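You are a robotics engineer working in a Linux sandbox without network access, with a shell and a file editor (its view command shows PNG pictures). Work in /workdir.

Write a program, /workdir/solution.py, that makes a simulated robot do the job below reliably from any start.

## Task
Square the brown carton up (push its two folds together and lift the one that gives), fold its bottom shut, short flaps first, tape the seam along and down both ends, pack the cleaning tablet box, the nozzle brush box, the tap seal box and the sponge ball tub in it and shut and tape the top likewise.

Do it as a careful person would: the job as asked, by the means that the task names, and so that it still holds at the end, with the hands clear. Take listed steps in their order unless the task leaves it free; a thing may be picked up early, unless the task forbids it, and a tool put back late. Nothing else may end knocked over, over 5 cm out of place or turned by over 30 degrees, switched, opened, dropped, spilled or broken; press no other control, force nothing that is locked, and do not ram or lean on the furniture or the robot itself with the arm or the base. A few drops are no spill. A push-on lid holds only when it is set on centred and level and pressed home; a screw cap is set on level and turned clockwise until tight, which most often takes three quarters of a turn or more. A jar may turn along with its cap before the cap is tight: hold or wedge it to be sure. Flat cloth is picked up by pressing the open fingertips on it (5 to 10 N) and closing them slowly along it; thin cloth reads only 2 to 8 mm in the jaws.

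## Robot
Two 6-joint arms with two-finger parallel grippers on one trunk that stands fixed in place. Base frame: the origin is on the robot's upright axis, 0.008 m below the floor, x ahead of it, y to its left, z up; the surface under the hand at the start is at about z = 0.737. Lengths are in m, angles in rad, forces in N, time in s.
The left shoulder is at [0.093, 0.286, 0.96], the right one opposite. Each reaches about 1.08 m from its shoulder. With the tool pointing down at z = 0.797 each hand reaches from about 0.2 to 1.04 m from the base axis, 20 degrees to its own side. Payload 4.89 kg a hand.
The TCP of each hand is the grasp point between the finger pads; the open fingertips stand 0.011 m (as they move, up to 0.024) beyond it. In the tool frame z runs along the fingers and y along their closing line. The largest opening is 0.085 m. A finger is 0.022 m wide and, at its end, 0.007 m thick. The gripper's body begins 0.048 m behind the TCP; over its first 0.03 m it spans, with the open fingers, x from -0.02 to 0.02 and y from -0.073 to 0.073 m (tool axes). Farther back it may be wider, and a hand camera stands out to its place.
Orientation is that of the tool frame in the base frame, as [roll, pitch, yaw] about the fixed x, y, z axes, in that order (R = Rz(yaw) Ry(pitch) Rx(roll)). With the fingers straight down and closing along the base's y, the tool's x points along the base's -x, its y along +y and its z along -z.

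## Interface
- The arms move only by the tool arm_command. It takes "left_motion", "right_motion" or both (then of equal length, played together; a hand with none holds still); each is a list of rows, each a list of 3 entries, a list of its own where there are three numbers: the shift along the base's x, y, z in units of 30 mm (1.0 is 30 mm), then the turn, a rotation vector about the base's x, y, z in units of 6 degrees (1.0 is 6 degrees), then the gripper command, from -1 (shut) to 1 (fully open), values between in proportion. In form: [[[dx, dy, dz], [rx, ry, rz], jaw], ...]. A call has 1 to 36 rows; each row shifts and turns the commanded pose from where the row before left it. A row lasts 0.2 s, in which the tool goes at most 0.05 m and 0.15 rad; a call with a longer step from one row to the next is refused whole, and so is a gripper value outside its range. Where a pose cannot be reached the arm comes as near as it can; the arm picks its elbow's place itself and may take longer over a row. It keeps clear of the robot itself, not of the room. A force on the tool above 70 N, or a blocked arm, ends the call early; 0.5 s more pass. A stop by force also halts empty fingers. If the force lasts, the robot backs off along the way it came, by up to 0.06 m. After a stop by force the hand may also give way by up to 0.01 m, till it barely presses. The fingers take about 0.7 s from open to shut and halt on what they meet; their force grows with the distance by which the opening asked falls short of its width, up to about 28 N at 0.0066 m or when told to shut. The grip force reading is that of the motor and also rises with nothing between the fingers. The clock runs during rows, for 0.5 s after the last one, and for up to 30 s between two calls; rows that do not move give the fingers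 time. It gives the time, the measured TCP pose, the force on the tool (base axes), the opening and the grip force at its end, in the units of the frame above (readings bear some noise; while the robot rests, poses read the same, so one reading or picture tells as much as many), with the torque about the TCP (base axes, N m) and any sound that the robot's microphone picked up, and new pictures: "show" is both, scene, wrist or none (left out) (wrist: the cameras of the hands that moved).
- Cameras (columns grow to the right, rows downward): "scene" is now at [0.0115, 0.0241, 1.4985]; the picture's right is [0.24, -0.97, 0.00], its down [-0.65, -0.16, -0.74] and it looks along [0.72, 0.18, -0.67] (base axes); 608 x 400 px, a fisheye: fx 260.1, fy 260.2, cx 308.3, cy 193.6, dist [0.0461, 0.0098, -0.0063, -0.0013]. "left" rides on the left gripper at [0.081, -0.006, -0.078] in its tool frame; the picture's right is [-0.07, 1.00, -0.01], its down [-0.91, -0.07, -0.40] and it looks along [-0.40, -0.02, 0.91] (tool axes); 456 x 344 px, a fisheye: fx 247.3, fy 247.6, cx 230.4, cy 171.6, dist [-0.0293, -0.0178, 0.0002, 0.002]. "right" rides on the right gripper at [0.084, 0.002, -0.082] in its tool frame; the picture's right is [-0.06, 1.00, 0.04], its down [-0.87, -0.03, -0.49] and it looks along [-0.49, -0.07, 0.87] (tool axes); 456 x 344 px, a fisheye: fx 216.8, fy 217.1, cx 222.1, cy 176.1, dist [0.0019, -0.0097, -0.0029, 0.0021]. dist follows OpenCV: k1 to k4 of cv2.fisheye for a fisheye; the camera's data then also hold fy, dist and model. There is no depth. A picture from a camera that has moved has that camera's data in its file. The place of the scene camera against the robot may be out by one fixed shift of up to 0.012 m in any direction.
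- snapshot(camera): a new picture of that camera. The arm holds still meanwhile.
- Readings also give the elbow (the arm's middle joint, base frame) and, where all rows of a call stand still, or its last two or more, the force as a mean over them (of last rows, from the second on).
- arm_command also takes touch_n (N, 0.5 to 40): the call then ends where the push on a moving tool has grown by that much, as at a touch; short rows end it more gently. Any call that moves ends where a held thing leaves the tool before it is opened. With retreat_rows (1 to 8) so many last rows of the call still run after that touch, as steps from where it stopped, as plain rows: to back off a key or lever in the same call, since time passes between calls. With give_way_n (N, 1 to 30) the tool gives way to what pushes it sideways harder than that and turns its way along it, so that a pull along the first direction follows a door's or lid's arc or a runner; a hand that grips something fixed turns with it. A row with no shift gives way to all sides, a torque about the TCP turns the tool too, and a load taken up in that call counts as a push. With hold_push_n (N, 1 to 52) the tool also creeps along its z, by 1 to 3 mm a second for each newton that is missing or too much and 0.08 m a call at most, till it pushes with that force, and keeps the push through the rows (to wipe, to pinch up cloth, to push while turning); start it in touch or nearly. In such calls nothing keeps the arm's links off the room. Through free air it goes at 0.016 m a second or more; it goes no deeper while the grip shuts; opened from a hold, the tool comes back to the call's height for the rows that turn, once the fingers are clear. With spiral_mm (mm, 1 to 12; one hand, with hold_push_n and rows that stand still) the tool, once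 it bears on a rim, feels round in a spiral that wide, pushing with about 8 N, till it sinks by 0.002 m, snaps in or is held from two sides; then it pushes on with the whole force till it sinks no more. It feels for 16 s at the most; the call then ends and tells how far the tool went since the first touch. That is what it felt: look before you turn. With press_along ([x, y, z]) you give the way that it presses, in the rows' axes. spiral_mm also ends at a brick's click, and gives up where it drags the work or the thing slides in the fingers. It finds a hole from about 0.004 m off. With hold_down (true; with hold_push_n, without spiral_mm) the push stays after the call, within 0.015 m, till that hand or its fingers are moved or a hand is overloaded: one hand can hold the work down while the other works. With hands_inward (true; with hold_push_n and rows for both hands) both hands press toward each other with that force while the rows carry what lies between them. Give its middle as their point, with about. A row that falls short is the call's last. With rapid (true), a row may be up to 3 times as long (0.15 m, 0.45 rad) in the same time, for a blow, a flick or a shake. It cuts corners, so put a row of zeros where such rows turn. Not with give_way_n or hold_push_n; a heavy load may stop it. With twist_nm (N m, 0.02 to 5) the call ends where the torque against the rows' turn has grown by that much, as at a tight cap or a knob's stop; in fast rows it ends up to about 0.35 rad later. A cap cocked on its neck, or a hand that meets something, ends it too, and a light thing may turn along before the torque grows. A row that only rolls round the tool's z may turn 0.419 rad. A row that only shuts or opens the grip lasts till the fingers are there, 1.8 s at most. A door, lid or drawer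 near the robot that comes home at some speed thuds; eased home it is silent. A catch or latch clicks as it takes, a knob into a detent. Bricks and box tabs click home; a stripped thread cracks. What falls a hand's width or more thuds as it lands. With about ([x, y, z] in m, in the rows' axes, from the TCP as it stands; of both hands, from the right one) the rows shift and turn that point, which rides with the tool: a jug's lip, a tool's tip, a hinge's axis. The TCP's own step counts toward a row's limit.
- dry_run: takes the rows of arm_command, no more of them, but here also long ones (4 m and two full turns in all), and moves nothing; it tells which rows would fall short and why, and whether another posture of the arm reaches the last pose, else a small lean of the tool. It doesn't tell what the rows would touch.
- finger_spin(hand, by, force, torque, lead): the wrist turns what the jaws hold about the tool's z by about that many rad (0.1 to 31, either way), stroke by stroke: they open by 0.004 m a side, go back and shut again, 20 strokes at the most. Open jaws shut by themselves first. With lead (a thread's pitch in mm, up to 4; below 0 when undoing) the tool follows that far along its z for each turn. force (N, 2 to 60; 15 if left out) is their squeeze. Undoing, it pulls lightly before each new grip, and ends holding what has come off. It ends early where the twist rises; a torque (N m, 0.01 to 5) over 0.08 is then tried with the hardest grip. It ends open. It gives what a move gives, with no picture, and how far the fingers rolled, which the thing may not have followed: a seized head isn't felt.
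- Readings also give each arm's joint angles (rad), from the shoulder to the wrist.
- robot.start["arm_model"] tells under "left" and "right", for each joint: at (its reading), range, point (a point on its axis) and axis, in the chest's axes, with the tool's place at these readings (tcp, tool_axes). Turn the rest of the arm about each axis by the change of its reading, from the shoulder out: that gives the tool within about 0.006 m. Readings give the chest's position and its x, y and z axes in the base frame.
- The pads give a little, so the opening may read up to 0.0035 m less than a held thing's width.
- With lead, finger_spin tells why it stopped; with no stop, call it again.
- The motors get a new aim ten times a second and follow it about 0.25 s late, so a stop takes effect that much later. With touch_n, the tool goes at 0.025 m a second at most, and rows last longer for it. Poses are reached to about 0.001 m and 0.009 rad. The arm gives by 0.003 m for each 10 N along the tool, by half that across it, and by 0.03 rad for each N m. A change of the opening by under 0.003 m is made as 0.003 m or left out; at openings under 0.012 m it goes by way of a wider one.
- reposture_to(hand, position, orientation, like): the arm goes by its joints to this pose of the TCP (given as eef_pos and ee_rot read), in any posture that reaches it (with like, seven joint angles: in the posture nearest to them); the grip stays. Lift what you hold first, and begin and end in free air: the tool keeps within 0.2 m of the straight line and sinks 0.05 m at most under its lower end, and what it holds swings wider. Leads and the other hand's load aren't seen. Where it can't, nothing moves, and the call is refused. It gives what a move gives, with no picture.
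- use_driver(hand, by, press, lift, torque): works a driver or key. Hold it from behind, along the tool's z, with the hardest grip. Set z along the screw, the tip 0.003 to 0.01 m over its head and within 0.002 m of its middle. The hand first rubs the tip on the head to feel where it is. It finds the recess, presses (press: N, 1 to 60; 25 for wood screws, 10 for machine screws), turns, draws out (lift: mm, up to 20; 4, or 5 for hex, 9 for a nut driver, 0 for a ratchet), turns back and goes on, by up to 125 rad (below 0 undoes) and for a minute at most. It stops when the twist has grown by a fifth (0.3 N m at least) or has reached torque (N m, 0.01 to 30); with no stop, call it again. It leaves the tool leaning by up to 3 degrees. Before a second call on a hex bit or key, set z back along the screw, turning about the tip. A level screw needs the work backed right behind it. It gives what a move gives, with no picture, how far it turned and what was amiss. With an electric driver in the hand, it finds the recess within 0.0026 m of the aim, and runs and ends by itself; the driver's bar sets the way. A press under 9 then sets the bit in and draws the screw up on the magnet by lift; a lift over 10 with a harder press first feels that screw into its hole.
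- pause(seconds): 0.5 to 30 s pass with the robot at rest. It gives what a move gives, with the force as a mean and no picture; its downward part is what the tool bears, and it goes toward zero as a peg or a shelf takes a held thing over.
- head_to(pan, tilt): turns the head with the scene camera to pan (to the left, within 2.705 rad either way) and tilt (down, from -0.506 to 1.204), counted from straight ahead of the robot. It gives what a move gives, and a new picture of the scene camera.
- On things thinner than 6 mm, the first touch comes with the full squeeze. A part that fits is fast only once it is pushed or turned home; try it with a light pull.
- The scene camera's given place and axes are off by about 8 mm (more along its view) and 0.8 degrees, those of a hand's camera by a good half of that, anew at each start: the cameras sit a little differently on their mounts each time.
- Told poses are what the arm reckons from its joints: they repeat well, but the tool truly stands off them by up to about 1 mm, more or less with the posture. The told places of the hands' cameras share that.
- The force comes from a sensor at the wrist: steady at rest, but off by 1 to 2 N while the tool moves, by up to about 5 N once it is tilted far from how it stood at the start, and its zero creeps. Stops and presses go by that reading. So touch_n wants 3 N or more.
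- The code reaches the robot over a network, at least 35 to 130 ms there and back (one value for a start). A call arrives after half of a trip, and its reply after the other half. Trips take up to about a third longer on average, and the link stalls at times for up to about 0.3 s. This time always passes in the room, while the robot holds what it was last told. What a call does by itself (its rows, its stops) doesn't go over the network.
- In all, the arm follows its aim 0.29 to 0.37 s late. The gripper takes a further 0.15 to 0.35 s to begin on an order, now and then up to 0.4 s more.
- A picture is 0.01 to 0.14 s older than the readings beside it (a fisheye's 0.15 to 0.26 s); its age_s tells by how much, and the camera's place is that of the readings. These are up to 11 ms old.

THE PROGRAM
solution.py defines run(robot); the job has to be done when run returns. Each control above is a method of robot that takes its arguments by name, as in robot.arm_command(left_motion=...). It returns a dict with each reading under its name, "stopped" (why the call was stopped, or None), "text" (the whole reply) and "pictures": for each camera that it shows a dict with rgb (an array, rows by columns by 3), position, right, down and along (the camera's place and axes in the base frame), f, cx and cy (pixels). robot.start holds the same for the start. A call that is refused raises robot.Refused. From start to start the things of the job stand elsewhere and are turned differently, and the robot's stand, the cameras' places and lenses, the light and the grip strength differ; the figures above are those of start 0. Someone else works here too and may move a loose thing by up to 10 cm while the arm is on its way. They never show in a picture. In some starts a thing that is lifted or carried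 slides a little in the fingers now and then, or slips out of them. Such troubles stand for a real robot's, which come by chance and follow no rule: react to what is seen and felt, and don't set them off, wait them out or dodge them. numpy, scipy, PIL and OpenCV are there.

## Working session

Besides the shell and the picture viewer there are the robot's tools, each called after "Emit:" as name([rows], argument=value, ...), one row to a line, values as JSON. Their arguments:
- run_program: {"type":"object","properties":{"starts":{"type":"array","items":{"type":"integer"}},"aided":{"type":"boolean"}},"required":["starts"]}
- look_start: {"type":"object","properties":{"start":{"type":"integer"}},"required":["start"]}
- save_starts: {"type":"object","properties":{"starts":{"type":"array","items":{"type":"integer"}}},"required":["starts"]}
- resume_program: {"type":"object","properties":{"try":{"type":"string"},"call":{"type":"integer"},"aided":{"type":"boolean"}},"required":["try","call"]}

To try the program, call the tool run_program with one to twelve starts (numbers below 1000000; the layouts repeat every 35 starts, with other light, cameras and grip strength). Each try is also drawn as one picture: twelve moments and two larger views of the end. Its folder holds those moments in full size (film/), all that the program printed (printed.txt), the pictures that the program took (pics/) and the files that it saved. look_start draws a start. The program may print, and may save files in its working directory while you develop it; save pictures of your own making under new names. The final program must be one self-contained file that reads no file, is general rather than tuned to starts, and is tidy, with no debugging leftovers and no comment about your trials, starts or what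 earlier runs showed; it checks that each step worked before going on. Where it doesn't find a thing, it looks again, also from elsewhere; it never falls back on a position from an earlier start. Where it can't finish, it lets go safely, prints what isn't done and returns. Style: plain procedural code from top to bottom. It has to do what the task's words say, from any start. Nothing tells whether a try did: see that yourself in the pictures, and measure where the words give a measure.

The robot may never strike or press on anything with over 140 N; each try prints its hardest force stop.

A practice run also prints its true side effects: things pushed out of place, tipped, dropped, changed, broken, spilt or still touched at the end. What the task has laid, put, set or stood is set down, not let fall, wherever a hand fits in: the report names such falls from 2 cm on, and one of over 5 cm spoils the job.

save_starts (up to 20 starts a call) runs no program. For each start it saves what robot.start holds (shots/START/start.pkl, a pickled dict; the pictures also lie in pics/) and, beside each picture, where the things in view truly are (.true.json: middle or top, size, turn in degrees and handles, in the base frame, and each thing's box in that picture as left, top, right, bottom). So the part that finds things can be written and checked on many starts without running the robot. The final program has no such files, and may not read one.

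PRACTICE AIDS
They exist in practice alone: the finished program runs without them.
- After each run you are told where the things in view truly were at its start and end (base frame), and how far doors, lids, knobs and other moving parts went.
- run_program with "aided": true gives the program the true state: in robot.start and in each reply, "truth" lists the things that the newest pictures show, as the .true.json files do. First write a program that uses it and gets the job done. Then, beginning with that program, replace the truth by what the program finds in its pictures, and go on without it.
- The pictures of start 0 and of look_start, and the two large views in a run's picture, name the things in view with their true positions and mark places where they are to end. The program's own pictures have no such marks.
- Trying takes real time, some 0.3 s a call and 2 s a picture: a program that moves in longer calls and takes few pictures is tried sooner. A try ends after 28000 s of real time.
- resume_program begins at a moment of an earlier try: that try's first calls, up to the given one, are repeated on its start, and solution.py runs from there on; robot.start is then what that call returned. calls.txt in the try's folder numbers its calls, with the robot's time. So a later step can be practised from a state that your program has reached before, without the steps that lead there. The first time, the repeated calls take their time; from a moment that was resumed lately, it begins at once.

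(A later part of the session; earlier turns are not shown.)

```bash
cd /workdir && cat src/a_core.py src/b_things.py
```

```text
import math
import re
from contextlib import contextmanager

import cv2
import numpy as np
from scipy.ndimage import distance_transform_edt
from scipy.spatial.transform import Rotation

HANDS = ("left", "right")
SIDE = {"left": -1, "right": 1}
X, Y, Z = np.eye(3)
DOWN = np.diag([1.0, -1, -1, 1])
OPEN = 0.085
FINGERTIPS = np.array([0.011, 0.007])  # Half the width and half the thickness of the shut fingers' end.

# What the program knows as it goes: the robot, its last readings and aims, and the things found.
now = {}


# ---------------------------------------------------------------- geometry

def vec(*values):
    return np.array(values, float)


def unit(v):
    return np.asarray(v, float) / np.linalg.norm(v, axis=-1, keepdims=True)


def shift(*offset):
    """The 4x4 shift by a vector or by x, y and z. Like turn, it gives an array of poses for an array of values."""
    offset = np.stack(np.broadcast_arrays(*offset), -1) if len(offset) == 3 else np.asarray(offset[0], float)
    pose = np.zeros(offset.shape[:-1] + (4, 4)) + np.eye(4)
    pose[..., :3, 3] = offset
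    return pose


def turn(axis, degrees):
    """The 4x4 turn about an axis."""
    x, y, z = unit(axis)
    cross = np.array([[0, -z, y, 0], [z, 0, -x, 0], [-y, x, 0, 0], [0, 0, 0, 0]])
    angle = np.radians(degrees)[..., None, None]
    return np.eye(4) + np.sin(angle) * cross + (1 - np.cos(angle)) * (cross @ cross)


def sin(degrees):
    return np.sin(np.radians(degrees))


def cos(degrees):
    return np.cos(np.radians(degrees))


def frame(point, z_axis, x_hint):
    """The pose at a point with this z axis and with its x axis as near to the hint as may be."""
    z = unit(z_axis)
    x = unit(x_hint - z * np.dot(x_hint, z))
    pose = shift(point)
    pose[:3, :3] = np.column_stack([x, np.cross(z, x), z])
    return pose


def inverse(pose):
    return np.linalg.inv(pose)


def apply(pose, points):
    """Points given in a frame, or in each of an array of frames, as seen from outside it."""
    points = np.asarray(points, float)
    return points @ np.swapaxes(pose[..., :3, :3], -1, -2) + (pose[..., None, :3, 3] if points.ndim > 1 else pose[..., :3, 3])


def heading(direction):
    return math.degrees(math.atan2(direction[1], direction[0]))


def wrap(degrees, period=360):
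    return (degrees + period / 2) % period - period / 2


def step_between(a, b):
    """The shift and the rotation vector, in base axes, from one pose to another."""
    return b[:3, 3] - a[:3, 3], Rotation.from_matrix(b[:3, :3] @ a[:3, :3].T).as_rotvec()


def stepped(pose, offset, rotation):
    moved = shift(pose[:3, 3] + offset)
    moved[:3, :3] = Rotation.from_rotvec(rotation).as_matrix() @ pose[:3, :3]
    return moved


def blend(a, b, share):
    offset, rotation = step_between(a, b)
    return stepped(a, offset * share, rotation * share)


# ---------------------------------------------------------------- arm model
# The right arm is the mirror image of the left one, so both are worked out as a left arm.

ARM_FOOT = vec(0.06, 0.42, 0.9602)
UPPER_ARM, FOREARM, WRIST_ASIDE, WRIST_AHEAD, WRIST_TO_TCP = 0.425, 0.392, 0.134, 0.1, 0.242
JOINT_LOW = vec(-2.967, -1.658, 0.035, -1.152, 0.15, -3.054)
JOINT_HIGH = vec(2.967, 1.955, 2.72, 4.765, 2.65, 3.054)


def mirror_of(hand):
    return vec(1, 1 if hand == "left" else -1, 1)


def solve_joints(hand, poses):
    """Joint angles (elbow up) for an array of tool poses, and how much reach is left at each."""
    m = mirror_of(hand)
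    axes = poses[:, :3, :3] * m[:, None] * m
    centre = poses[:, :3, 3] * m - WRIST_TO_TCP * axes[:, :, 2] - ARM_FOOT
    radius = np.hypot(centre[:, 0], centre[:, 1])
    aside = np.arcsin(np.minimum(WRIST_ASIDE / radius, 1))
    swing = np.arctan2(centre[:, 1], centre[:, 0]) + aside
    c, s = np.cos(swing)[:, None], np.sin(swing)[:, None]
    axes = axes * vec(-1, 1, -1)
    ahead, left, up = c * axes[:, 0] + s * axes[:, 1], c * axes[:, 1] - s * axes[:, 0], axes[:, 2]
    pitch = np.arctan2(ahead[:, 2], up[:, 2])
    out = radius * np.cos(aside) - WRIST_AHEAD * np.cos(pitch)
    high = centre[:, 2] + WRIST_AHEAD * np.sin(pitch)
    span = np.hypot(out, high)
    elbow = np.arccos(np.clip((span ** 2 - UPPER_ARM ** 2 - FOREARM ** 2) / (2 * UPPER_ARM * FOREARM), -1, 1))
    lift = np.arctan2(out, high) - np.arctan2(FOREARM * np.sin(elbow), UPPER_ARM + FOREARM * np.cos(elbow))
    joints = np.column_stack([-swing, lift, elbow, (lift + elbow - pitch + 1.33) % (2 * np.pi) - 1.33,
                              np.arccos(np.clip(left[:, 2], -1, 1)), np.arctan2(left[:, 0], left[:, 1])])
    return joints, np.minimum(UPPER_ARM + FOREARM - span, radius - WRIST_ASIDE - 0.02)


def arm_skeleton(joints):
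    """Directions and joint places of a left arm, for an array of joint angles."""
    q = joints[:, :, None]
    ahead = np.cos(q[:, 0]) * X - np.sin(q[:, 0]) * Y
    inward = np.cross(ahead, Z)
    elbow = ARM_FOOT + UPPER_ARM * (np.sin(q[:, 1]) * ahead + np.cos(q[:, 1]) * Z)
    slope = q[:, 1] + q[:, 2]
    wrist = elbow + FOREARM * (np.sin(slope) * ahead + np.cos(slope) * Z)
    link = np.cos(slope - q[:, 3]) * ahead - np.sin(slope - q[:, 3]) * Z
    tool = np.cos(q[:, 4]) * inward + np.sin(q[:, 4]) * np.cross(link, inward)
    knuckle = wrist + WRIST_ASIDE * inward
    return inward, link, tool, elbow, wrist, knuckle, knuckle + WRIST_AHEAD * link


def tool_poses(hand, joints):
    _, link, tool, _, _, _, centre = arm_skeleton(joints)
    roll = joints[:, 5:]
    x = np.sin(roll) * np.cross(tool, link) - np.cos(roll) * link
    m = mirror_of(hand)
    poses = np.tile(np.eye(4), (len(joints), 1, 1))
    poses[:, :3] = np.stack([x * m, np.cross(tool * m, x * m), tool * m, (centre + WRIST_TO_TCP * tool) * m], -1)
    return poses


def arm_balls(hand, joints):
    """Balls that cover the links, for an array of joint angles: their middles and their radii."""
    inward, link, tool, elbow, wrist, knuckle, centre = arm_skeleton(joints)
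    rods = [(ARM_FOOT + 0.14 * inward, elbow + 0.14 * inward, 0.06, 8),
            (elbow - 0.005 * inward, elbow + 0.09 * inward, 0.06, 3),
            (elbow + 0.007 * inward, wrist + 0.007 * inward, 0.043, 11),
            (wrist - 0.028 * inward, knuckle, 0.045, 5),
            (knuckle - 0.02 * link, centre, 0.043, 4),
            (centre - 0.025 * tool, centre + 0.13 * tool, 0.043, 5)]
    middles = [a + (b - a) * share for a, b, _, count in rods for share in np.linspace(0, 1, count)]
    radii = [radius for _, _, radius, count in rods for _ in range(count)]
    return np.stack(middles, 1) * mirror_of(hand), np.array(radii)


def box_distance(points, pose, low, high):
    """Signed distance from points to a box that spans low..high in the given frame."""
    x, y, z = np.moveaxis(np.abs(apply(inverse(pose @ shift((high + low) / 2)), points)) - (high - low) / 2, -1, 0)
    outside = np.sqrt(np.maximum(x, 0) ** 2 + np.maximum(y, 0) ** 2 + np.maximum(z, 0) ** 2)
    return outside + np.minimum(np.maximum(np.maximum(x, y), z), 0)


# ---------------------------------------------------------------- moving

def begin(robot):
    now.clear()
    now.update({"robot": robot, "reading": robot.start, "aim": {}, "gap": {}, "load": dict.fromkeys(HANDS), "held": None,
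                "heard": "", "things": {}, "left out": (), "packed": {}, "mounts": dict.fromkeys(CAMERAS, np.eye(4))})
    now["shapes"] = {"carton": vec(2, *[0] * 8), "gun": vec(), "leaflet": vec(), **{name: vec(*SIZES[name]) / 2 for name in GOODS}}
    for hand in HANDS:
        now["aim"][hand] = measured(hand)
        now["gap"][hand] = min(opening(hand), OPEN)


def measured(hand):
    pose = shift(now["reading"][hand + "_eef_pos"])
    pose[:3, :3] = Rotation.from_euler("xyz", now["reading"][hand + "_ee_rot"]).as_matrix()
    return pose


def aim(hand):
    return now["aim"][hand].copy()


def force(hand):
    return vec(*now["reading"][hand + "_wrist_force"])


def opening(hand):
    return now["reading"][hand + "_gripper_width"]


def squeeze(hand):
    return now["reading"][hand + "_finger_force"]


def joints_of(hand):
    return np.delete(vec(*now["reading"][hand + "_joint angles"]), 2)


def fill_in(starts, routes, stride, swing):
    """Splits the routes of one or both hands into equally many small steps."""
    steps = {hand: [] for hand in routes}
    last = dict(starts)
    for index in range(max(len(route) for route in routes.values())):
        goals = {hand: route[min(index, len(route) - 1)] for hand, route in routes.items()}
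        legs = {hand: step_between(last[hand], goals[hand]) for hand in routes}
        length = max(max(np.linalg.norm(offset) / stride, np.linalg.norm(rotation) / swing)
                     for offset, rotation in legs.values())
        count = max(1, math.ceil(length - 1e-6))
        for hand, (offset, rotation) in legs.items():
            steps[hand] += [stepped(last[hand], offset * k / count, rotation * k / count) for k in range(1, count + 1)]
        last.update(goals)
    return steps


def play(routes, speed=0.2, spin=0.65, **options):
    """Moves the hands through their poses (speed in m/s, spin in rad/s). Returns whether a touch that was asked for ended it."""
    steps = fill_in(now["aim"], routes, speed * 0.2, spin * 0.2)
    leader = next(iter(steps))
    for first in range(0, len(steps[leader]), 36):
        motions = {}
        for hand, poses in steps.items():
            rows = motions[hand + "_motion"] = []
            for pose in poses[first:first + 36]:
                offset, rotation = step_between(now["aim"][hand], pose)
                rows.append([(offset / 0.03).tolist(), (np.degrees(rotation) / 6).tolist(),
                             float(2 * now["gap"][hand] / OPEN - 1)])
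                now["aim"][hand] = pose
        now["reading"] = now["robot"].arm_command(**motions, **options)
        now["heard"] += "".join(re.findall("heard:.*", now["reading"]["text"]))
        why = now["reading"]["stopped"] or ("out of reach" if "out of reach" in now["reading"]["text"] else None)
        if why:
            touched = "as much as was asked" in why
            now["aim"].update({hand: measured(hand) for hand in (steps if touched else HANDS)})
            if touched:
                return True
            if "left the tool" not in why or any(now["load"][hand] for hand in steps):
                raise RuntimeError(f"a move was cut short: {why}")
            reached = first + np.abs(np.array(steps[leader][first:first + 36]) - aim(leader)).sum((1, 2)).argmin()
            return play({hand: poses[reached:] for hand, poses in steps.items()}, speed, spin, **options)
    return False


def set_gaps(**gaps):
    """Opens or shuts the jaws to these widths and waits for them."""
    now["gap"].update(gaps)
    play({hand: [aim(hand)] * 3 for hand in gaps})


def feel(hand):
    """The force on the resting hand, as a mean over a moment."""
    now["reading"] = now["robot"].pause(seconds=0.5)
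    return force(hand)


def press(hand, direction, newtons, give, free, reach):
    """Edges the hand along a direction till it pushes with that force. Returns how far it went.

    Give is how far hand and work yield for each newton, and free is the force that the hand felt before it touched."""
    gone = 0.0
    for _ in range(8):
        missing = newtons - (free - feel(hand)) @ direction
        if abs(missing) < 0.25 * newtons:
            return gone
        gone += missing * give
        if abs(gone) > reach:
            break
        play({hand: [shift(missing * give * direction) @ aim(hand)]}, speed=0.03)
    raise RuntimeError(f"the {hand} hand feels nothing where it should press")


# ---------------------------------------------------------------- the things
# Table frame: the origin is the near right corner of its top, x runs to the back and y to the left.
# Carton frame: the origin is its middle, x runs to the fold that gives, y to the top flaps and z to the back wall.
# Lid frame: the origin is the middle of the standing carton's upper end, x runs along its length and z up.
# Gun frame: the origin is its middle, x runs to the nose and z along the roll's axle.
# A thing's model is an array of blocks, and a block is the 4x4 map of the cube from -1 to 1.

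TABLE_DEPTH, TABLE_WIDTH, TABLE_HEIGHT = 0.80, 0.85, 0.731
PARTITION_LOW, PARTITION_HIGH = vec(0.285, -0.135, -0.7), vec(1.2, -0.015, 0.634)

LENGTH, WIDTH, HEIGHT, FLAP, BOARD = 0.22, 0.15, 0.101, 0.0757, 0.0035
HALF = vec(LENGTH / 2 + BOARD, HEIGHT / 2 + FLAP, WIDTH / 2 + BOARD)
SHUT = HEIGHT / 2 + BOARD
BOTTOM, TOP = -1, 1

ROLLER, GUN_HEIGHT = vec(0.1415, -0.0505, 0), 0.029
GUN_BALLS = np.array([(0.036 + 0.028 * cos(a), 0.009 + 0.028 * sin(a), 0, 0.033) for a in range(0, 360, 60)]
                     + [(x, -0.017, 0, 0.018) for x in (-0.14, -0.11, -0.08)]
                     + [(0.135, -0.045, 0, 0.028), (0.1, -0.03, 0, 0.028)])
BOXES = {"gun": np.array([[(-0.018, -0.045, -0.029), (0.09, 0.063, 0.029)], [(0.05, -0.063, -0.029), (0.154, -0.01, 0.029)],
                          [(-0.153, -0.029, -0.029), (0, -0.005, 0.018)]]),
         "leaflet": np.array([[(0.05 * k, -0.21, 0), (0.2, 0.21, 0.09 * (k + 1))] for k in range(3)])}

SEALS, TABLETS, TUB, BRUSHES = GOODS = "tap seal box", "cleaning tablet box", "sponge ball tub", "nozzle brush box"
SIZES = {SEALS: (0.064, 0.048, 0.026), TABLETS: (0.096, 0.052, 0.032), TUB: (0.049, 0.049, 0.036), BRUSHES: (0.124, 0.036, 0.026)}


def flaps(end, long):
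    """Where two opposite flaps are among the carton's folds: the angle between its walls, then how far each flap is shut."""
    return 1 + 4 * (end == TOP) + 2 * long + np.arange(2)


def carton_boards(angles):
    """The four walls and the eight flaps as boxes: their frames, their low corners and their high corners."""
    slant = WIDTH / 2 * vec(cos(angles[0]), 0, sin(angles[0]))
    walls = (shift(np.array([-LENGTH / 2 * X, LENGTH / 2 * X, -slant, slant])) @ turn(Y, vec(-angles[0], 180 - angles[0], 180, 0))
             @ shift(0, 0, BOARD / 2))
    half = np.repeat([(WIDTH, HEIGHT - 2 * BOARD, BOARD), (LENGTH, HEIGHT, BOARD)], 2, 0) / 2
    hinges = [walls @ turn(Z, 90 - 90 * end) @ shift(half * Y) @ turn(X, -angles[flaps(end, False)[0]:][:4]) for end in (BOTTOM, TOP)]
    wide = half * (X + Z) - BOARD * X
    return np.concatenate([walls, *hinges]), np.concatenate([-half, -wide, -wide]), np.concatenate([half, *[wide + FLAP * Y] * 2])


def blocks(frames, lows, highs):
    lows, highs = np.atleast_2d(lows, highs)
    return frames @ shift((lows + highs) / 2) * np.insert((highs - lows) / 2, 3, 1, 1)[:, None]


def drum(x, y, radius, bottom, top):
    half = radius * vec(0.997, 0.1313, 0)
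    return blocks(shift(x, y, 0) @ turn(Z, np.arange(0, 180, 15)), bottom * Z - half, top * Z + half)


def corners(model):
    return apply(model, 2 * np.array(list(np.ndindex(2, 2, 2))) - 1)


def model_of(name, shape):
    """The blocks of a thing in its own frame. Its shape is the carton's folds, or half the size of one of the goods."""
    if name == "carton":
        return blocks(*carton_boards(shape))
    if name == "leaflet":
        return blocks(turn(Y, 29.5), (0, -0.21, 0), (0.002, 0.21, 0.307))
    if name == "gun":
        return np.concatenate([drum(0.036, 0.01, 0.053, -0.023, 0.025), drum(0.036, 0.01, 0.038, 0, 0.026),
                               blocks(np.eye(4), (-0.152, -0.027, -0.014), (-0.0225, -0.007, 0.015))])
    if name == TUB:
        radius, _, top = shape
        return np.concatenate([drum(0, 0, radius, top - 0.008, top), drum(0, 0, 0.79 * radius, 0, top + 0.0008),
                               drum(0, 0, radius - 0.004, -top, top - 0.004)])
    return blocks(np.eye(4), -shape, shape)


def note(name, pose):
    """Notes where a thing is, and the boxes that it fills."""
    points = corners(model_of(name, now["shapes"][name]))
    now["things"][name] = pose, BOXES.get(name, [(points.min((0, 1)), points.max((0, 1)))])


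def folds(which):
    return now["shapes"]["carton"][which]


def with_folds(which, angle):
    angles = now["shapes"]["carton"].copy()
    angles[which] = angle
    return angles


def note_folds(which, angle):
    now["shapes"]["carton"] = with_folds(which, angle)
    note("carton", place_of("carton"))


def place_of(name):
    return now["things"][name][0]


def on_table(x, y, yaw, height=0.0):
    return now["table"] @ shift(x, y, height) @ turn(Z, yaw)


def table_place(name):
    """Where a thing is in the table frame: x, y, yaw and height."""
    pose = inverse(now["table"]) @ place_of(name)
    return pose[0, 3], pose[1, 3], heading(pose[:3, 0]), pose[2, 3]


def lid_frame():
    pose = place_of("carton")
    return frame(pose[:3, 3] + SHUT * Z, Z, pose[:3, 0] * np.sign(pose[:3, 0] @ now["stand"][:3, 0]))


def shut_box(lid, top=0.0):
    return lid, vec(-HALF[0], -HALF[2], -HALF[1] - SHUT), vec(HALF[0], HALF[2], top)


def lies_near(pose, goal, distance, degrees):
    offset, rotation = step_between(pose, goal)
    return np.linalg.norm(offset) < distance and np.linalg.norm(rotation) < math.radians(degrees)
```

```bash
cd /workdir && cat src/c_plan.py src/c_see.py
```

```text
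# ---------------------------------------------------------------- keeping clear

ARM_BALLS, HAND_BALLS = 36, 13
ROOM_WANTED, ROOM_NEEDED = 0.04, 0.01
EITHER = (-1, 1, 1)


def hand_balls(gap):
    """Balls that cover the gripper and its camera, in the tool frame: rows of x, y, z and radius."""
    tip, half = fingertip(gap), gap / 2
    side = [(half + 0.002, tip - 0.009, 0.009), (half + 0.004, tip - 0.026, 0.011), (half + 0.014, tip - 0.05, 0.018),
            (0.05 + 0.1 * gap, -0.065 - 0.2 * gap, 0.016), (0.034 + 0.3 * gap, -0.048 - 0.15 * gap, 0.016)]
    return np.array([(0, sign * y, z, r) for y, z, r in side for sign in (1, -1)]
                    + [(0, 0, -0.088, 0.04), (0.086, 0, -0.09, 0.024), (0.055, 0, -0.105, 0.015)])


def fingertip(gap):
    """How far the fingertips stand beyond the TCP at this opening."""
    return math.sqrt(0.05715 ** 2 - (gap / 2 - 0.0054) ** 2) - 0.0327


def body_balls(hand, poses, joints, gap, load=None):
    """The balls of arm, hand and load; a load is its pose in the tool frame and its own balls."""
    parts = [(poses, hand_balls(gap))] + ([(poses @ load[0], load[1])] if load else [])
    middles, radii = zip(arm_balls(hand, joints), *[(apply(pose, balls[:, :3]), balls[:, 3]) for pose, balls in parts])
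    return np.concatenate(middles, 1), np.concatenate(radii)


def furniture():
    """The fixed things as boxes: frame, low corner, high corner."""
    table = now["table"]
    return [(table, vec(0, 0, -0.05), vec(TABLE_DEPTH, TABLE_WIDTH, 0)),
            (table, PARTITION_LOW, PARTITION_HIGH),
            (table, vec(-2, TABLE_WIDTH + 0.02, -1), vec(2, 2, 2)),
            (np.eye(4), vec(-0.1, -0.55, 0.7), vec(0.165, 0.55, 0.795)),
            (np.eye(4), vec(-0.2, -0.08, 0.7), vec(-0.045, 0.08, 1.58)),
            (np.eye(4), vec(-0.15, -0.09, 1.465), vec(0.04, 0.09, 1.6))]


@contextmanager
def leaving_out(*names):
    """For a while these things, which the hands are to touch, are obstacles to the arms alone."""
    before = now["left out"]
    now["left out"] = before + names
    try:
        yield
    finally:
        now["left out"] = before


def other(hand):
    return HANDS[hand == "left"]


def hand_on(side):
    return HANDS[int(side > 0)]


def standing_balls(hand):
    middles, radii = body_balls(hand, measured(hand)[None], joints_of(hand)[None], now["gap"][hand], now["load"][hand])
    return middles[0], radii


def loose_things(left_out=False):
    return [(pose, *box) for name, (pose, boxes) in now["things"].items() if (name in now["left out"]) == left_out for box in boxes]


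def ball_distance(first, second):
    """For each posture, the distance of each ball of one set to the nearest of another."""
    (a, a_radii), (b, b_radii) = first, second
    squares = (a ** 2).sum(-1)[..., None] + (b ** 2).sum(-1)[..., None, :] - 2 * a @ np.swapaxes(b, -1, -2)
    return (np.sqrt(np.abs(squares)) - b_radii).min(-1) - a_radii


def room_around(hand, balls, boxes):
    """For each posture, the distance of each ball to the boxes and to its own arm."""
    middles, radii = balls
    foot = np.broadcast_to((ARM_FOOT - np.outer([0, 0.1], Z)) * mirror_of(hand), (len(middles), 2, 3))
    trunk = np.concatenate([foot, middles[:, :20]], 1), np.concatenate([[0.07, 0.07], radii[:20]]) + 0.012
    room = np.min([box_distance(middles, *box) for box in boxes], 0) - radii
    room[:, 35:] = np.minimum(room[:, 35:], ball_distance((middles[:, 35:], radii[35:]), trunk))
    return room


def clearance(hand, joints, boxes, neighbour):
    balls = body_balls(hand, tool_poses(hand, joints), joints, now["gap"][hand], now["load"][hand])
    return np.minimum(room_around(hand, balls, boxes), ball_distance(balls, neighbour))


def rate(routes, gaps, loads=None, work=()):
    """The room to spare (m) at each moment of many candidate motions; routes hold the poses by candidate and moment.

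    A hand may come closer to the things on the table than its arm, and its fingertips may touch table and work."""
    spare, balls = {}, {}
    shape = np.broadcast_shapes(*[route.shape[:-2] for route in routes.values()])

    def listed(pose, *rest):
        return np.broadcast_to(pose, shape + (4, 4)).reshape(-1, 4, 4), *rest

    work = [listed(*box) for box in work]
    loads = {hand: listed(*load) for hand, load in (loads or {}).items()}
    for hand, route in routes.items():
        poses, = listed(route)
        joints, reach = solve_joints(hand, poses)
        middles, radii = balls[hand] = body_balls(hand, poses, joints, gaps[hand], loads.get(hand))
        of_arm = np.arange(len(radii)) < ARM_BALLS
        blunt = (radii > 0.012) & (np.arange(len(radii)) < ARM_BALLS + HAND_BALLS)
        to_things = np.min([box_distance(middles, *box) for box in loose_things()], 0) - radii
        for box in loose_things(left_out=True):
            to_things[:, :27] = np.minimum(to_things[:, :27], box_distance(middles[:, :27], *box) - radii[:27])
        to_work = np.min([box_distance(middles, *box) for box in [furniture()[0], *work]], 0) - radii
        spare[hand, "room"] = room_around(hand, balls[hand], furniture()[1:]).min(1)
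        spare[hand, "shoulder"] = ball_distance(balls[hand], (ARM_FOOT[None] * mirror_of(other(hand)), 0.17)).min(1)
        spare[hand, "things"] = ROOM_NEEDED + np.where(of_arm, to_things, 2.5 * to_things).min(1)
        spare[hand, "work"] = ROOM_NEEDED + np.where(of_arm, 1.5 * to_work, 3 * to_work + 0.009)[:, blunt].min(1)
        spare[hand, "reach"] = ROOM_NEEDED + 1.5 * reach
        spare[hand, "joints"] = ROOM_NEEDED + 0.25 * np.minimum(joints - JOINT_LOW, JOINT_HIGH - joints).min(1)
        leaps = np.abs(np.diff(joints.reshape(shape + (6,)), axis=1, prepend=joints[::shape[1], None])).max(-1)
        spare[hand, "leaps"] = 0.2 * (2 - leaps.ravel())
    if len(balls) == 2:
        spare["both", "arms"] = ball_distance(*balls.values()).min(1) + 0.005
    now["spare"] = now.get("spare", [])[-5:] + [spare]
    return np.min(list(spare.values()), 0).reshape(shape)


def rate_either(side, route, gap):
    """Rates a motion of one hand, the left or the right one by the sign of side."""
    return np.where(side < 0, *[rate({hand: route}, {hand: gap}) for hand in HANDS])


def search(rating, **ranges):
    """The settings that leave most room, and that room. Each is (least, best liked, most), or EITHER for a sign.

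    The rating takes each setting as a column of candidates."""
    low, liked, high = np.array(list(ranges.values()), float).T
    signs = np.array([span is EITHER for span in ranges.values()])
    chance = np.random.default_rng(0)

    def judge(tries):
        tries = np.where(signs, np.where(tries < 0, -1, 1), np.clip(tries, low, high))
        spare = rating(**{name: tries[:, [k]] for k, name in enumerate(ranges)})
        short = np.maximum(ROOM_WANTED - spare, 0)
        return tries, short.max(1) + short.mean(1) + 0.003 * (((tries - liked) / (high - low)) ** 2).sum(1), spare.min(1)

    tries, costs, spare = judge(np.vstack([liked, chance.uniform(low, high, (70 * len(low), len(low)))]))
    for _ in range(5 + len(low)):
        best = costs.argsort()[:20]
        tries, costs, spare = tries[best], costs[best], spare[best]
        parent, a, b = chance.integers(0, [[10], [20], [20]], (3, 80))
        new = judge(tries[parent] + 0.55 * (tries[a] - tries[b]) + chance.normal(0, 0.03, (80, len(low))) * (high - low))
        tries, costs, spare = (np.concatenate(pair) for pair in zip((tries, costs, spare), new))
    return dict(zip(ranges, tries[costs.argmin()])), spare[costs.argmin()]


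def choose(what, rating, **ranges):
    chosen, spare = search(rating, **ranges)
    if spare < ROOM_NEEDED:
        raise RuntimeError(f"there is no room to {what}")
    return chosen


def joint_line(a, b):
    count = math.ceil(np.abs((b - a) * vec(1, 1, 0.7, 0.45, 0.45, 0.3)).max() / 0.035)
    return np.linspace(a, b, count + 2)


def find_way(hand, start, goal, boxes, margin):
    """A chain of postures from start to goal that keeps the margin (two random trees, then short cuts), or None."""
    neighbour = standing_balls(other(hand))
    ends = np.array([start, goal])
    room = clearance(hand, ends, boxes, neighbour) - 0.003
    spare = np.where(np.arange(room.shape[1]) < ARM_BALLS, room[:, :ARM_BALLS].min(1)[:, None], room.min(1)[:, None])
    if spare[1, 0] < 0:
        return None

    def free(a, b):
        line = joint_line(a, b)
        needed = (spare + 0.06 * np.abs(line[:, None] - ends).max(-1, keepdims=True)).min(1)
        slopes = np.cumsum(line[:, 1:4] * vec(1, 1, -1), 1) + vec(0, 0, np.pi / 2)
        return ((np.sin(slopes) @ vec(UPPER_ARM, FOREARM, WRIST_AHEAD) > 0.07).all()
                and (clearance(hand, line, boxes, neighbour) > np.minimum(needed, margin)).all())

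    if free(start, goal):
        return [start, goal]
    chance = np.random.default_rng(0)
    low, high = JOINT_LOW + 0.1, JOINT_HIGH - 0.1
    low[2] = 0.4
    trees = [[[start]], [[goal]]]
    for attempt in range(1200):
        spread = 0.6 + attempt / 600
        target = chance.uniform(np.maximum(ends.min(0) - spread, low), np.minimum(ends.max(0) + spread, high))
        grown, waiting = trees[attempt % 2], trees[1 - attempt % 2]
        branch = min(grown, key=lambda chain: np.linalg.norm(chain[-1] - target))
        target = branch[-1] + (target - branch[-1]) * min(1, chance.uniform(0.3, 1) / np.linalg.norm(target - branch[-1]))
        if not free(branch[-1], target):
            continue
        grown.append(branch + [target])
        partner = min(waiting, key=lambda chain: np.linalg.norm(chain[-1] - target))
        if free(target, partner[-1]):
            chain = (grown[-1] + partner[::-1])[::1 - 2 * (attempt % 2)]
            for _ in range(25):
                chain = [p for a, b in zip(chain, chain[1:]) for p in (a, (a + b) / 2)] + [goal] if len(chain) < 6 else chain
                first, last = sorted(chance.choice(len(chain), 2, replace=False))
                if free(chain[first], chain[last]):
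                    chain = chain[:first + 1] + chain[last:]
            return chain
    return None


def travel(hand, pose, speed=0.24, spin=0.7):
    """Takes the hand to a pose through free air, round everything that is known."""
    start = joints_of(hand)
    goal, reach = solve_joints(hand, pose[None])
    if reach[0] < 0 or (goal < JOINT_LOW).any() or (goal > JOINT_HIGH).any():
        raise RuntimeError(f"the {hand} hand cannot reach where it has to go")
    boxes = furniture() + loose_things()
    chain = find_way(hand, start, goal[0], boxes, 0.035) or find_way(hand, start, goal[0], boxes, 0.018)
    if chain is None:
        raise RuntimeError(f"the {hand} hand has no free way to where it has to go")
    postures = np.vstack([joint_line(a, b)[1:] for a, b in zip(chain, chain[1:])])
    play({hand: tool_poses(hand, postures)}, speed, spin)


def make_way(hand, poses):
    """Takes a hand that is not needed away from the table's middle and from these poses of the other hand."""
    def pose(azimuth, radius, height):
        return (shift(ARM_FOOT * mirror_of(hand)) @ turn(Z, SIDE[hand] * azimuth) @ shift(radius, 0, height)
                @ frame((0, 0, 0), -Z, SIDE[hand] * Y))

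    def rating(parked):
        bench = (now["table"], vec(-0.1, 0.2, 0), vec(0.4, 0.65, 0.5))
        balls = body_balls(hand, parked[:, 0], solve_joints(hand, parked[:, 0])[0], now["gap"][hand])
        apart = ball_distance(balls, (middles.reshape(-1, 3), np.tile(radii, len(poses)))).min(1, keepdims=True)
        return np.hstack([0.005 + 0.35 * apart, rate({hand: parked}, now["gap"], work=[bench])])

    poses = np.array(poses)
    middles, radii = body_balls(other(hand), poses, solve_joints(other(hand), poses)[0], OPEN)
    if rating(aim(hand)[None, None]).min() < 0.03:
        travel(hand, pose(**choose("make way", lambda **settings: rating(pose(**settings)),
                                   azimuth=(-70, -10, 75), radius=(0.3, 0.36, 0.5), height=(0.05, 0.2, 0.42))))


def travel_both(goals):
    """Takes both hands to their poses, first the one whose goal the other arm is farther from."""
    def room(hand):
        joints, _ = solve_joints(hand, goals[hand][None])
        return ball_distance(body_balls(hand, goals[hand][None], joints, now["gap"][hand]), standing_balls(other(hand))).min()

    first = max(HANDS, key=room)
    if room(first) < 0.025:
        make_way(other(first), [goals[first]])
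    travel(first, goals[first])
    travel(other(first), goals[other(first)])


# ---------------------------------------------------------------- cameras

CAMERAS = ("scene", *HANDS)


def prepared(camera, picture):
    """A picture with its camera's pose as told, its colours as logarithms and the balls of the arms as they stand."""
    balls = [body_balls(hand, measured(hand)[None], joints_of(hand)[None], opening(hand)) for hand in HANDS]
    return dict(picture, camera=camera, told=frame(picture["position"], picture["along"], vec(*picture["right"])),
                tones=np.log(cv2.GaussianBlur(picture["rgb"] + np.float32(12), (0, 0), 0.7)),
                balls=(np.vstack([middles[0] for middles, _ in balls]), np.hstack([radii for _, radii in balls])))


def take_pictures(*cameras):
    now["reading"] = now["robot"].pause(seconds=0.5)
    return [prepared(camera, now["robot"].snapshot(camera=camera)["pictures"][camera]) for camera in cameras]


def into_camera(picture):
    return inverse(picture["told"] @ now["mounts"][picture["camera"]])


def project(picture, points):
    """The pixels of points given in the camera's frame, and which of them lie in the picture."""
    radius = np.hypot(points[..., 0], points[..., 1]) + 1e-12
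    angle = np.arctan2(radius, points[..., 2])
    bent = angle * np.polyval([*picture["dist"][::-1], 1], np.minimum(angle, 1.3) ** 2)
    pixels = points[..., :2] * (bent / radius)[..., None] * (picture["f"], picture["fy"]) + (picture["cx"], picture["cy"])
    size = vec(*picture["rgb"].shape[1::-1])
    return pixels.astype(np.float32), ((pixels > 1) & (pixels < size - 2)).all(-1) & (bent * picture["f"] < 0.485 * size[0])


def sample(picture, image, points):
    """What an image made from the picture shows at a 2D array of points in the camera's frame, and which of them it shows."""
    pixels, inside = project(picture, points)
    return cv2.remap(image, pixels, None, cv2.INTER_LINEAR, borderMode=cv2.BORDER_REPLICATE), inside


def in_sight(picture, points):
    """Which points, given in the camera's frame, lie in the picture and not behind an arm."""
    middles, radii = apply(into_camera(picture), picture["balls"][0]), picture["balls"][1] + 0.004
    distance, along = np.linalg.norm(middles, axis=1), unit(points) @ middles.T
    hidden = (distance ** 2 - along ** 2 < radii ** 2) & (along > 0.05) & (along - radii < np.linalg.norm(points, axis=-1)[..., None])
    return project(picture, points)[1] & ~hidden.any(-1)


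# ---------------------------------------------------------------- fitting models to the edges in pictures

EDGE_AXIS, _, _, EDGE_RANK = np.array(list(np.ndindex(3, 2, 2, 24))).T
EDGE_POINTS = 2 * np.array([np.roll([(0.5 + 0.618 * rank) % 1, a, b], axis) for axis, a, b, rank in np.ndindex(3, 2, 2, 24)]) - 1
SCAN = 60  # So many pixels to each side of a model's edge are searched.


def cast(model, rays):
    """For rays from the origin: the block that each meets first, how far away that is, and the normal there."""
    back, each = inverse(model), np.arange(len(rays))
    pace = back[:, :3, :3] @ rays.T + 1e-12
    enter = (-np.sign(pace) - back[:, :3, 3:]) / pace
    first = enter.max(1)
    depth = np.where((first > 0) & (first < (enter + 2 / np.abs(pace)).min(1)), first, 9)
    which = depth.argmin(0)
    return np.where(depth.min(0) < 9, which, -1), depth.min(0), unit(back[which, enter[which, :, each].argmax(1), :3])


def outline(model, scenery, spacing):
    """The points on a model's edges that look like edges from the origin, and that the scenery does not hide.

    For each: its block, its place on the cube, the direction across the edge, and on which side (1, -1 or 0) the table shows,
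    which is the scenery's first block."""
    owner, k = np.nonzero(spacing * (EDGE_RANK + 0.5) < 2 * np.linalg.norm(model[:, :3, :3], axis=1)[:, EDGE_AXIS])
    spots = np.insert(EDGE_POINTS[k], 3, 1, 1)[..., None]
    points = (model[owner] @ spots)[:, :3, 0]
    across = unit(np.cross(points, model[owner, :3, EDGE_AXIS[k]]))
    rays = [unit(points + side * 0.0002 * across) for side in (1, -1)]
    which, depth, normal = zip(*[cast(np.concatenate([model, scenery]), side) for side in rays])
    step = ((rays[0] * depth[0][:, None] - rays[1] * depth[1][:, None]) * normal[0]).sum(1)
    seen = (((np.abs(step) > 0.0007) | (np.abs((normal[0] * normal[1]).sum(1)) < 0.9))
            & (np.abs(np.minimum(*depth) - np.linalg.norm(points, axis=1)) < 0.003))
    return owner[seen], spots[seen], across[seen], (1 * (which[0] == len(model)) - (which[1] == len(model)))[seen]


def edge_clues(picture, models, scenery):
    """Scans the picture across the edges of the first model. The others are that model with each of its values nudged.

    For each point: how far the nudges move it, the size of a pixel, its weight, and for each pixel of its scan
    the place and the clearness (0 to 1) of the nearest edge."""
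    owner, spots, across, table_side = outline(models[0], into_camera(picture) @ scenery, 0.008)
    points = (models[:, owner] @ spots)[..., :3, 0]
    seen = in_sight(picture, points[0])
    if not seen.any():
        return None
    (points, *nudged), across, table_side = points[:, seen], across[seen], table_side[seen]
    pixel = np.linalg.norm(points, axis=1, keepdims=True) / picture["f"]
    line = points[:, None] + np.arange(-SCAN - 2, SCAN + 3)[:, None] * (pixel * across)[:, None]
    aside = (pixel * np.cross(unit(points), across))[:, None]
    tones, inside = zip(*[sample(picture, picture["tones"], line + k * aside) for k in (-2, 0, 2)])
    change = np.gradient(np.mean(tones, 0), axis=1)
    slope = np.linalg.norm(change, axis=-1)
    before, middle, after = slope[:, 1:-3], slope[:, 2:-2], slope[:, 3:-1]
    likely = np.all(inside, 0) & ((table_side[:, None, None] * change).max(-1) >= 0) & (slope > 0.03)
    peaks = likely[:, 2:-2] & (middle > before) & (middle >= after)
    places = np.arange(-SCAN, SCAN + 1) + (after - before) / np.where(peaks, 4 * middle - 2 * (before + after), 1)
    nearest = tuple(distance_transform_edt(~peaks, sampling=(1000, 1), return_distances=False, return_indices=True))
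    clearness = (middle ** 2 / (middle ** 2 + 0.06 ** 2))[nearest] * peaks.any(1, keepdims=True)
    return ((nudged - points) * across).sum(-1).T / pixel, pixel[:, 0], 0.4 + 0.6 * np.abs(table_side), places[nearest], clearness


def fit(pictures, as_seen, spreads, scenery):
    """Finds the values, each about its spread from zero at the most, for which a model's edges lie on those in the pictures.

    as_seen gives the model in the frame of a picture's camera.
    Returns the values and, for each, the share of the edges it depends on that the pictures bear out."""
    chance, count = np.random.default_rng(0), len(spreads)
    values, nudges = np.zeros(count), 0.01 * np.eye(count + 1, count, -1)
    for scatter, share in ((2, 1), (2, 1), (2, 0.35), (1, 0.35), (0.1, 1)):
        clues = [edge_clues(picture, np.array([as_seen(v * spreads, picture) for v in values + nudges]), scenery) for picture in pictures]
        if not any(clues):
            return values * spreads, np.zeros(count)
        moves, pixel, weight, places, clearness = map(np.concatenate, zip(*filter(None, clues)))
        slopes, trust = 100 * moves, 0.2 * weight / (0.4 + (0.0007 / pixel) ** 2)
        tries = np.clip(150000 // len(pixel), 60, 500), count
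        steps = chance.normal(0, np.linspace([0], [scatter], tries[0]), tries) * (chance.random(tries) < share)
        for slack in (0.006, 0.004, 0.003, 0.002, 0.0015, 0.001, 0.001):
            offsets = steps @ slopes.T
            at = np.arange(len(pixel)), np.clip(np.rint(offsets), -SCAN, SCAN).astype(int) + SCAN
            misses = places[at] - offsets
            agreement = clearness[at] * np.exp(-0.5 * misses ** 2 / (1 + (slack / pixel) ** 2))
            pull = (agreement * trust * misses) @ slopes - steps - values
            steps += np.linalg.solve(((agreement * trust)[:, None] * slopes.T) @ slopes + np.eye(count), pull[..., None])[..., 0]
        best = (agreement @ weight - ((steps + values) ** 2).sum(1)).argmax()
        values = values + steps[best]
    bearing = np.abs(slopes) * pixel[:, None]
    bearing *= weight[:, None] / (bearing.max(0) + 1e-9)
    return values * spreads, agreement[best] @ bearing / (bearing.sum(0) + 1)
```

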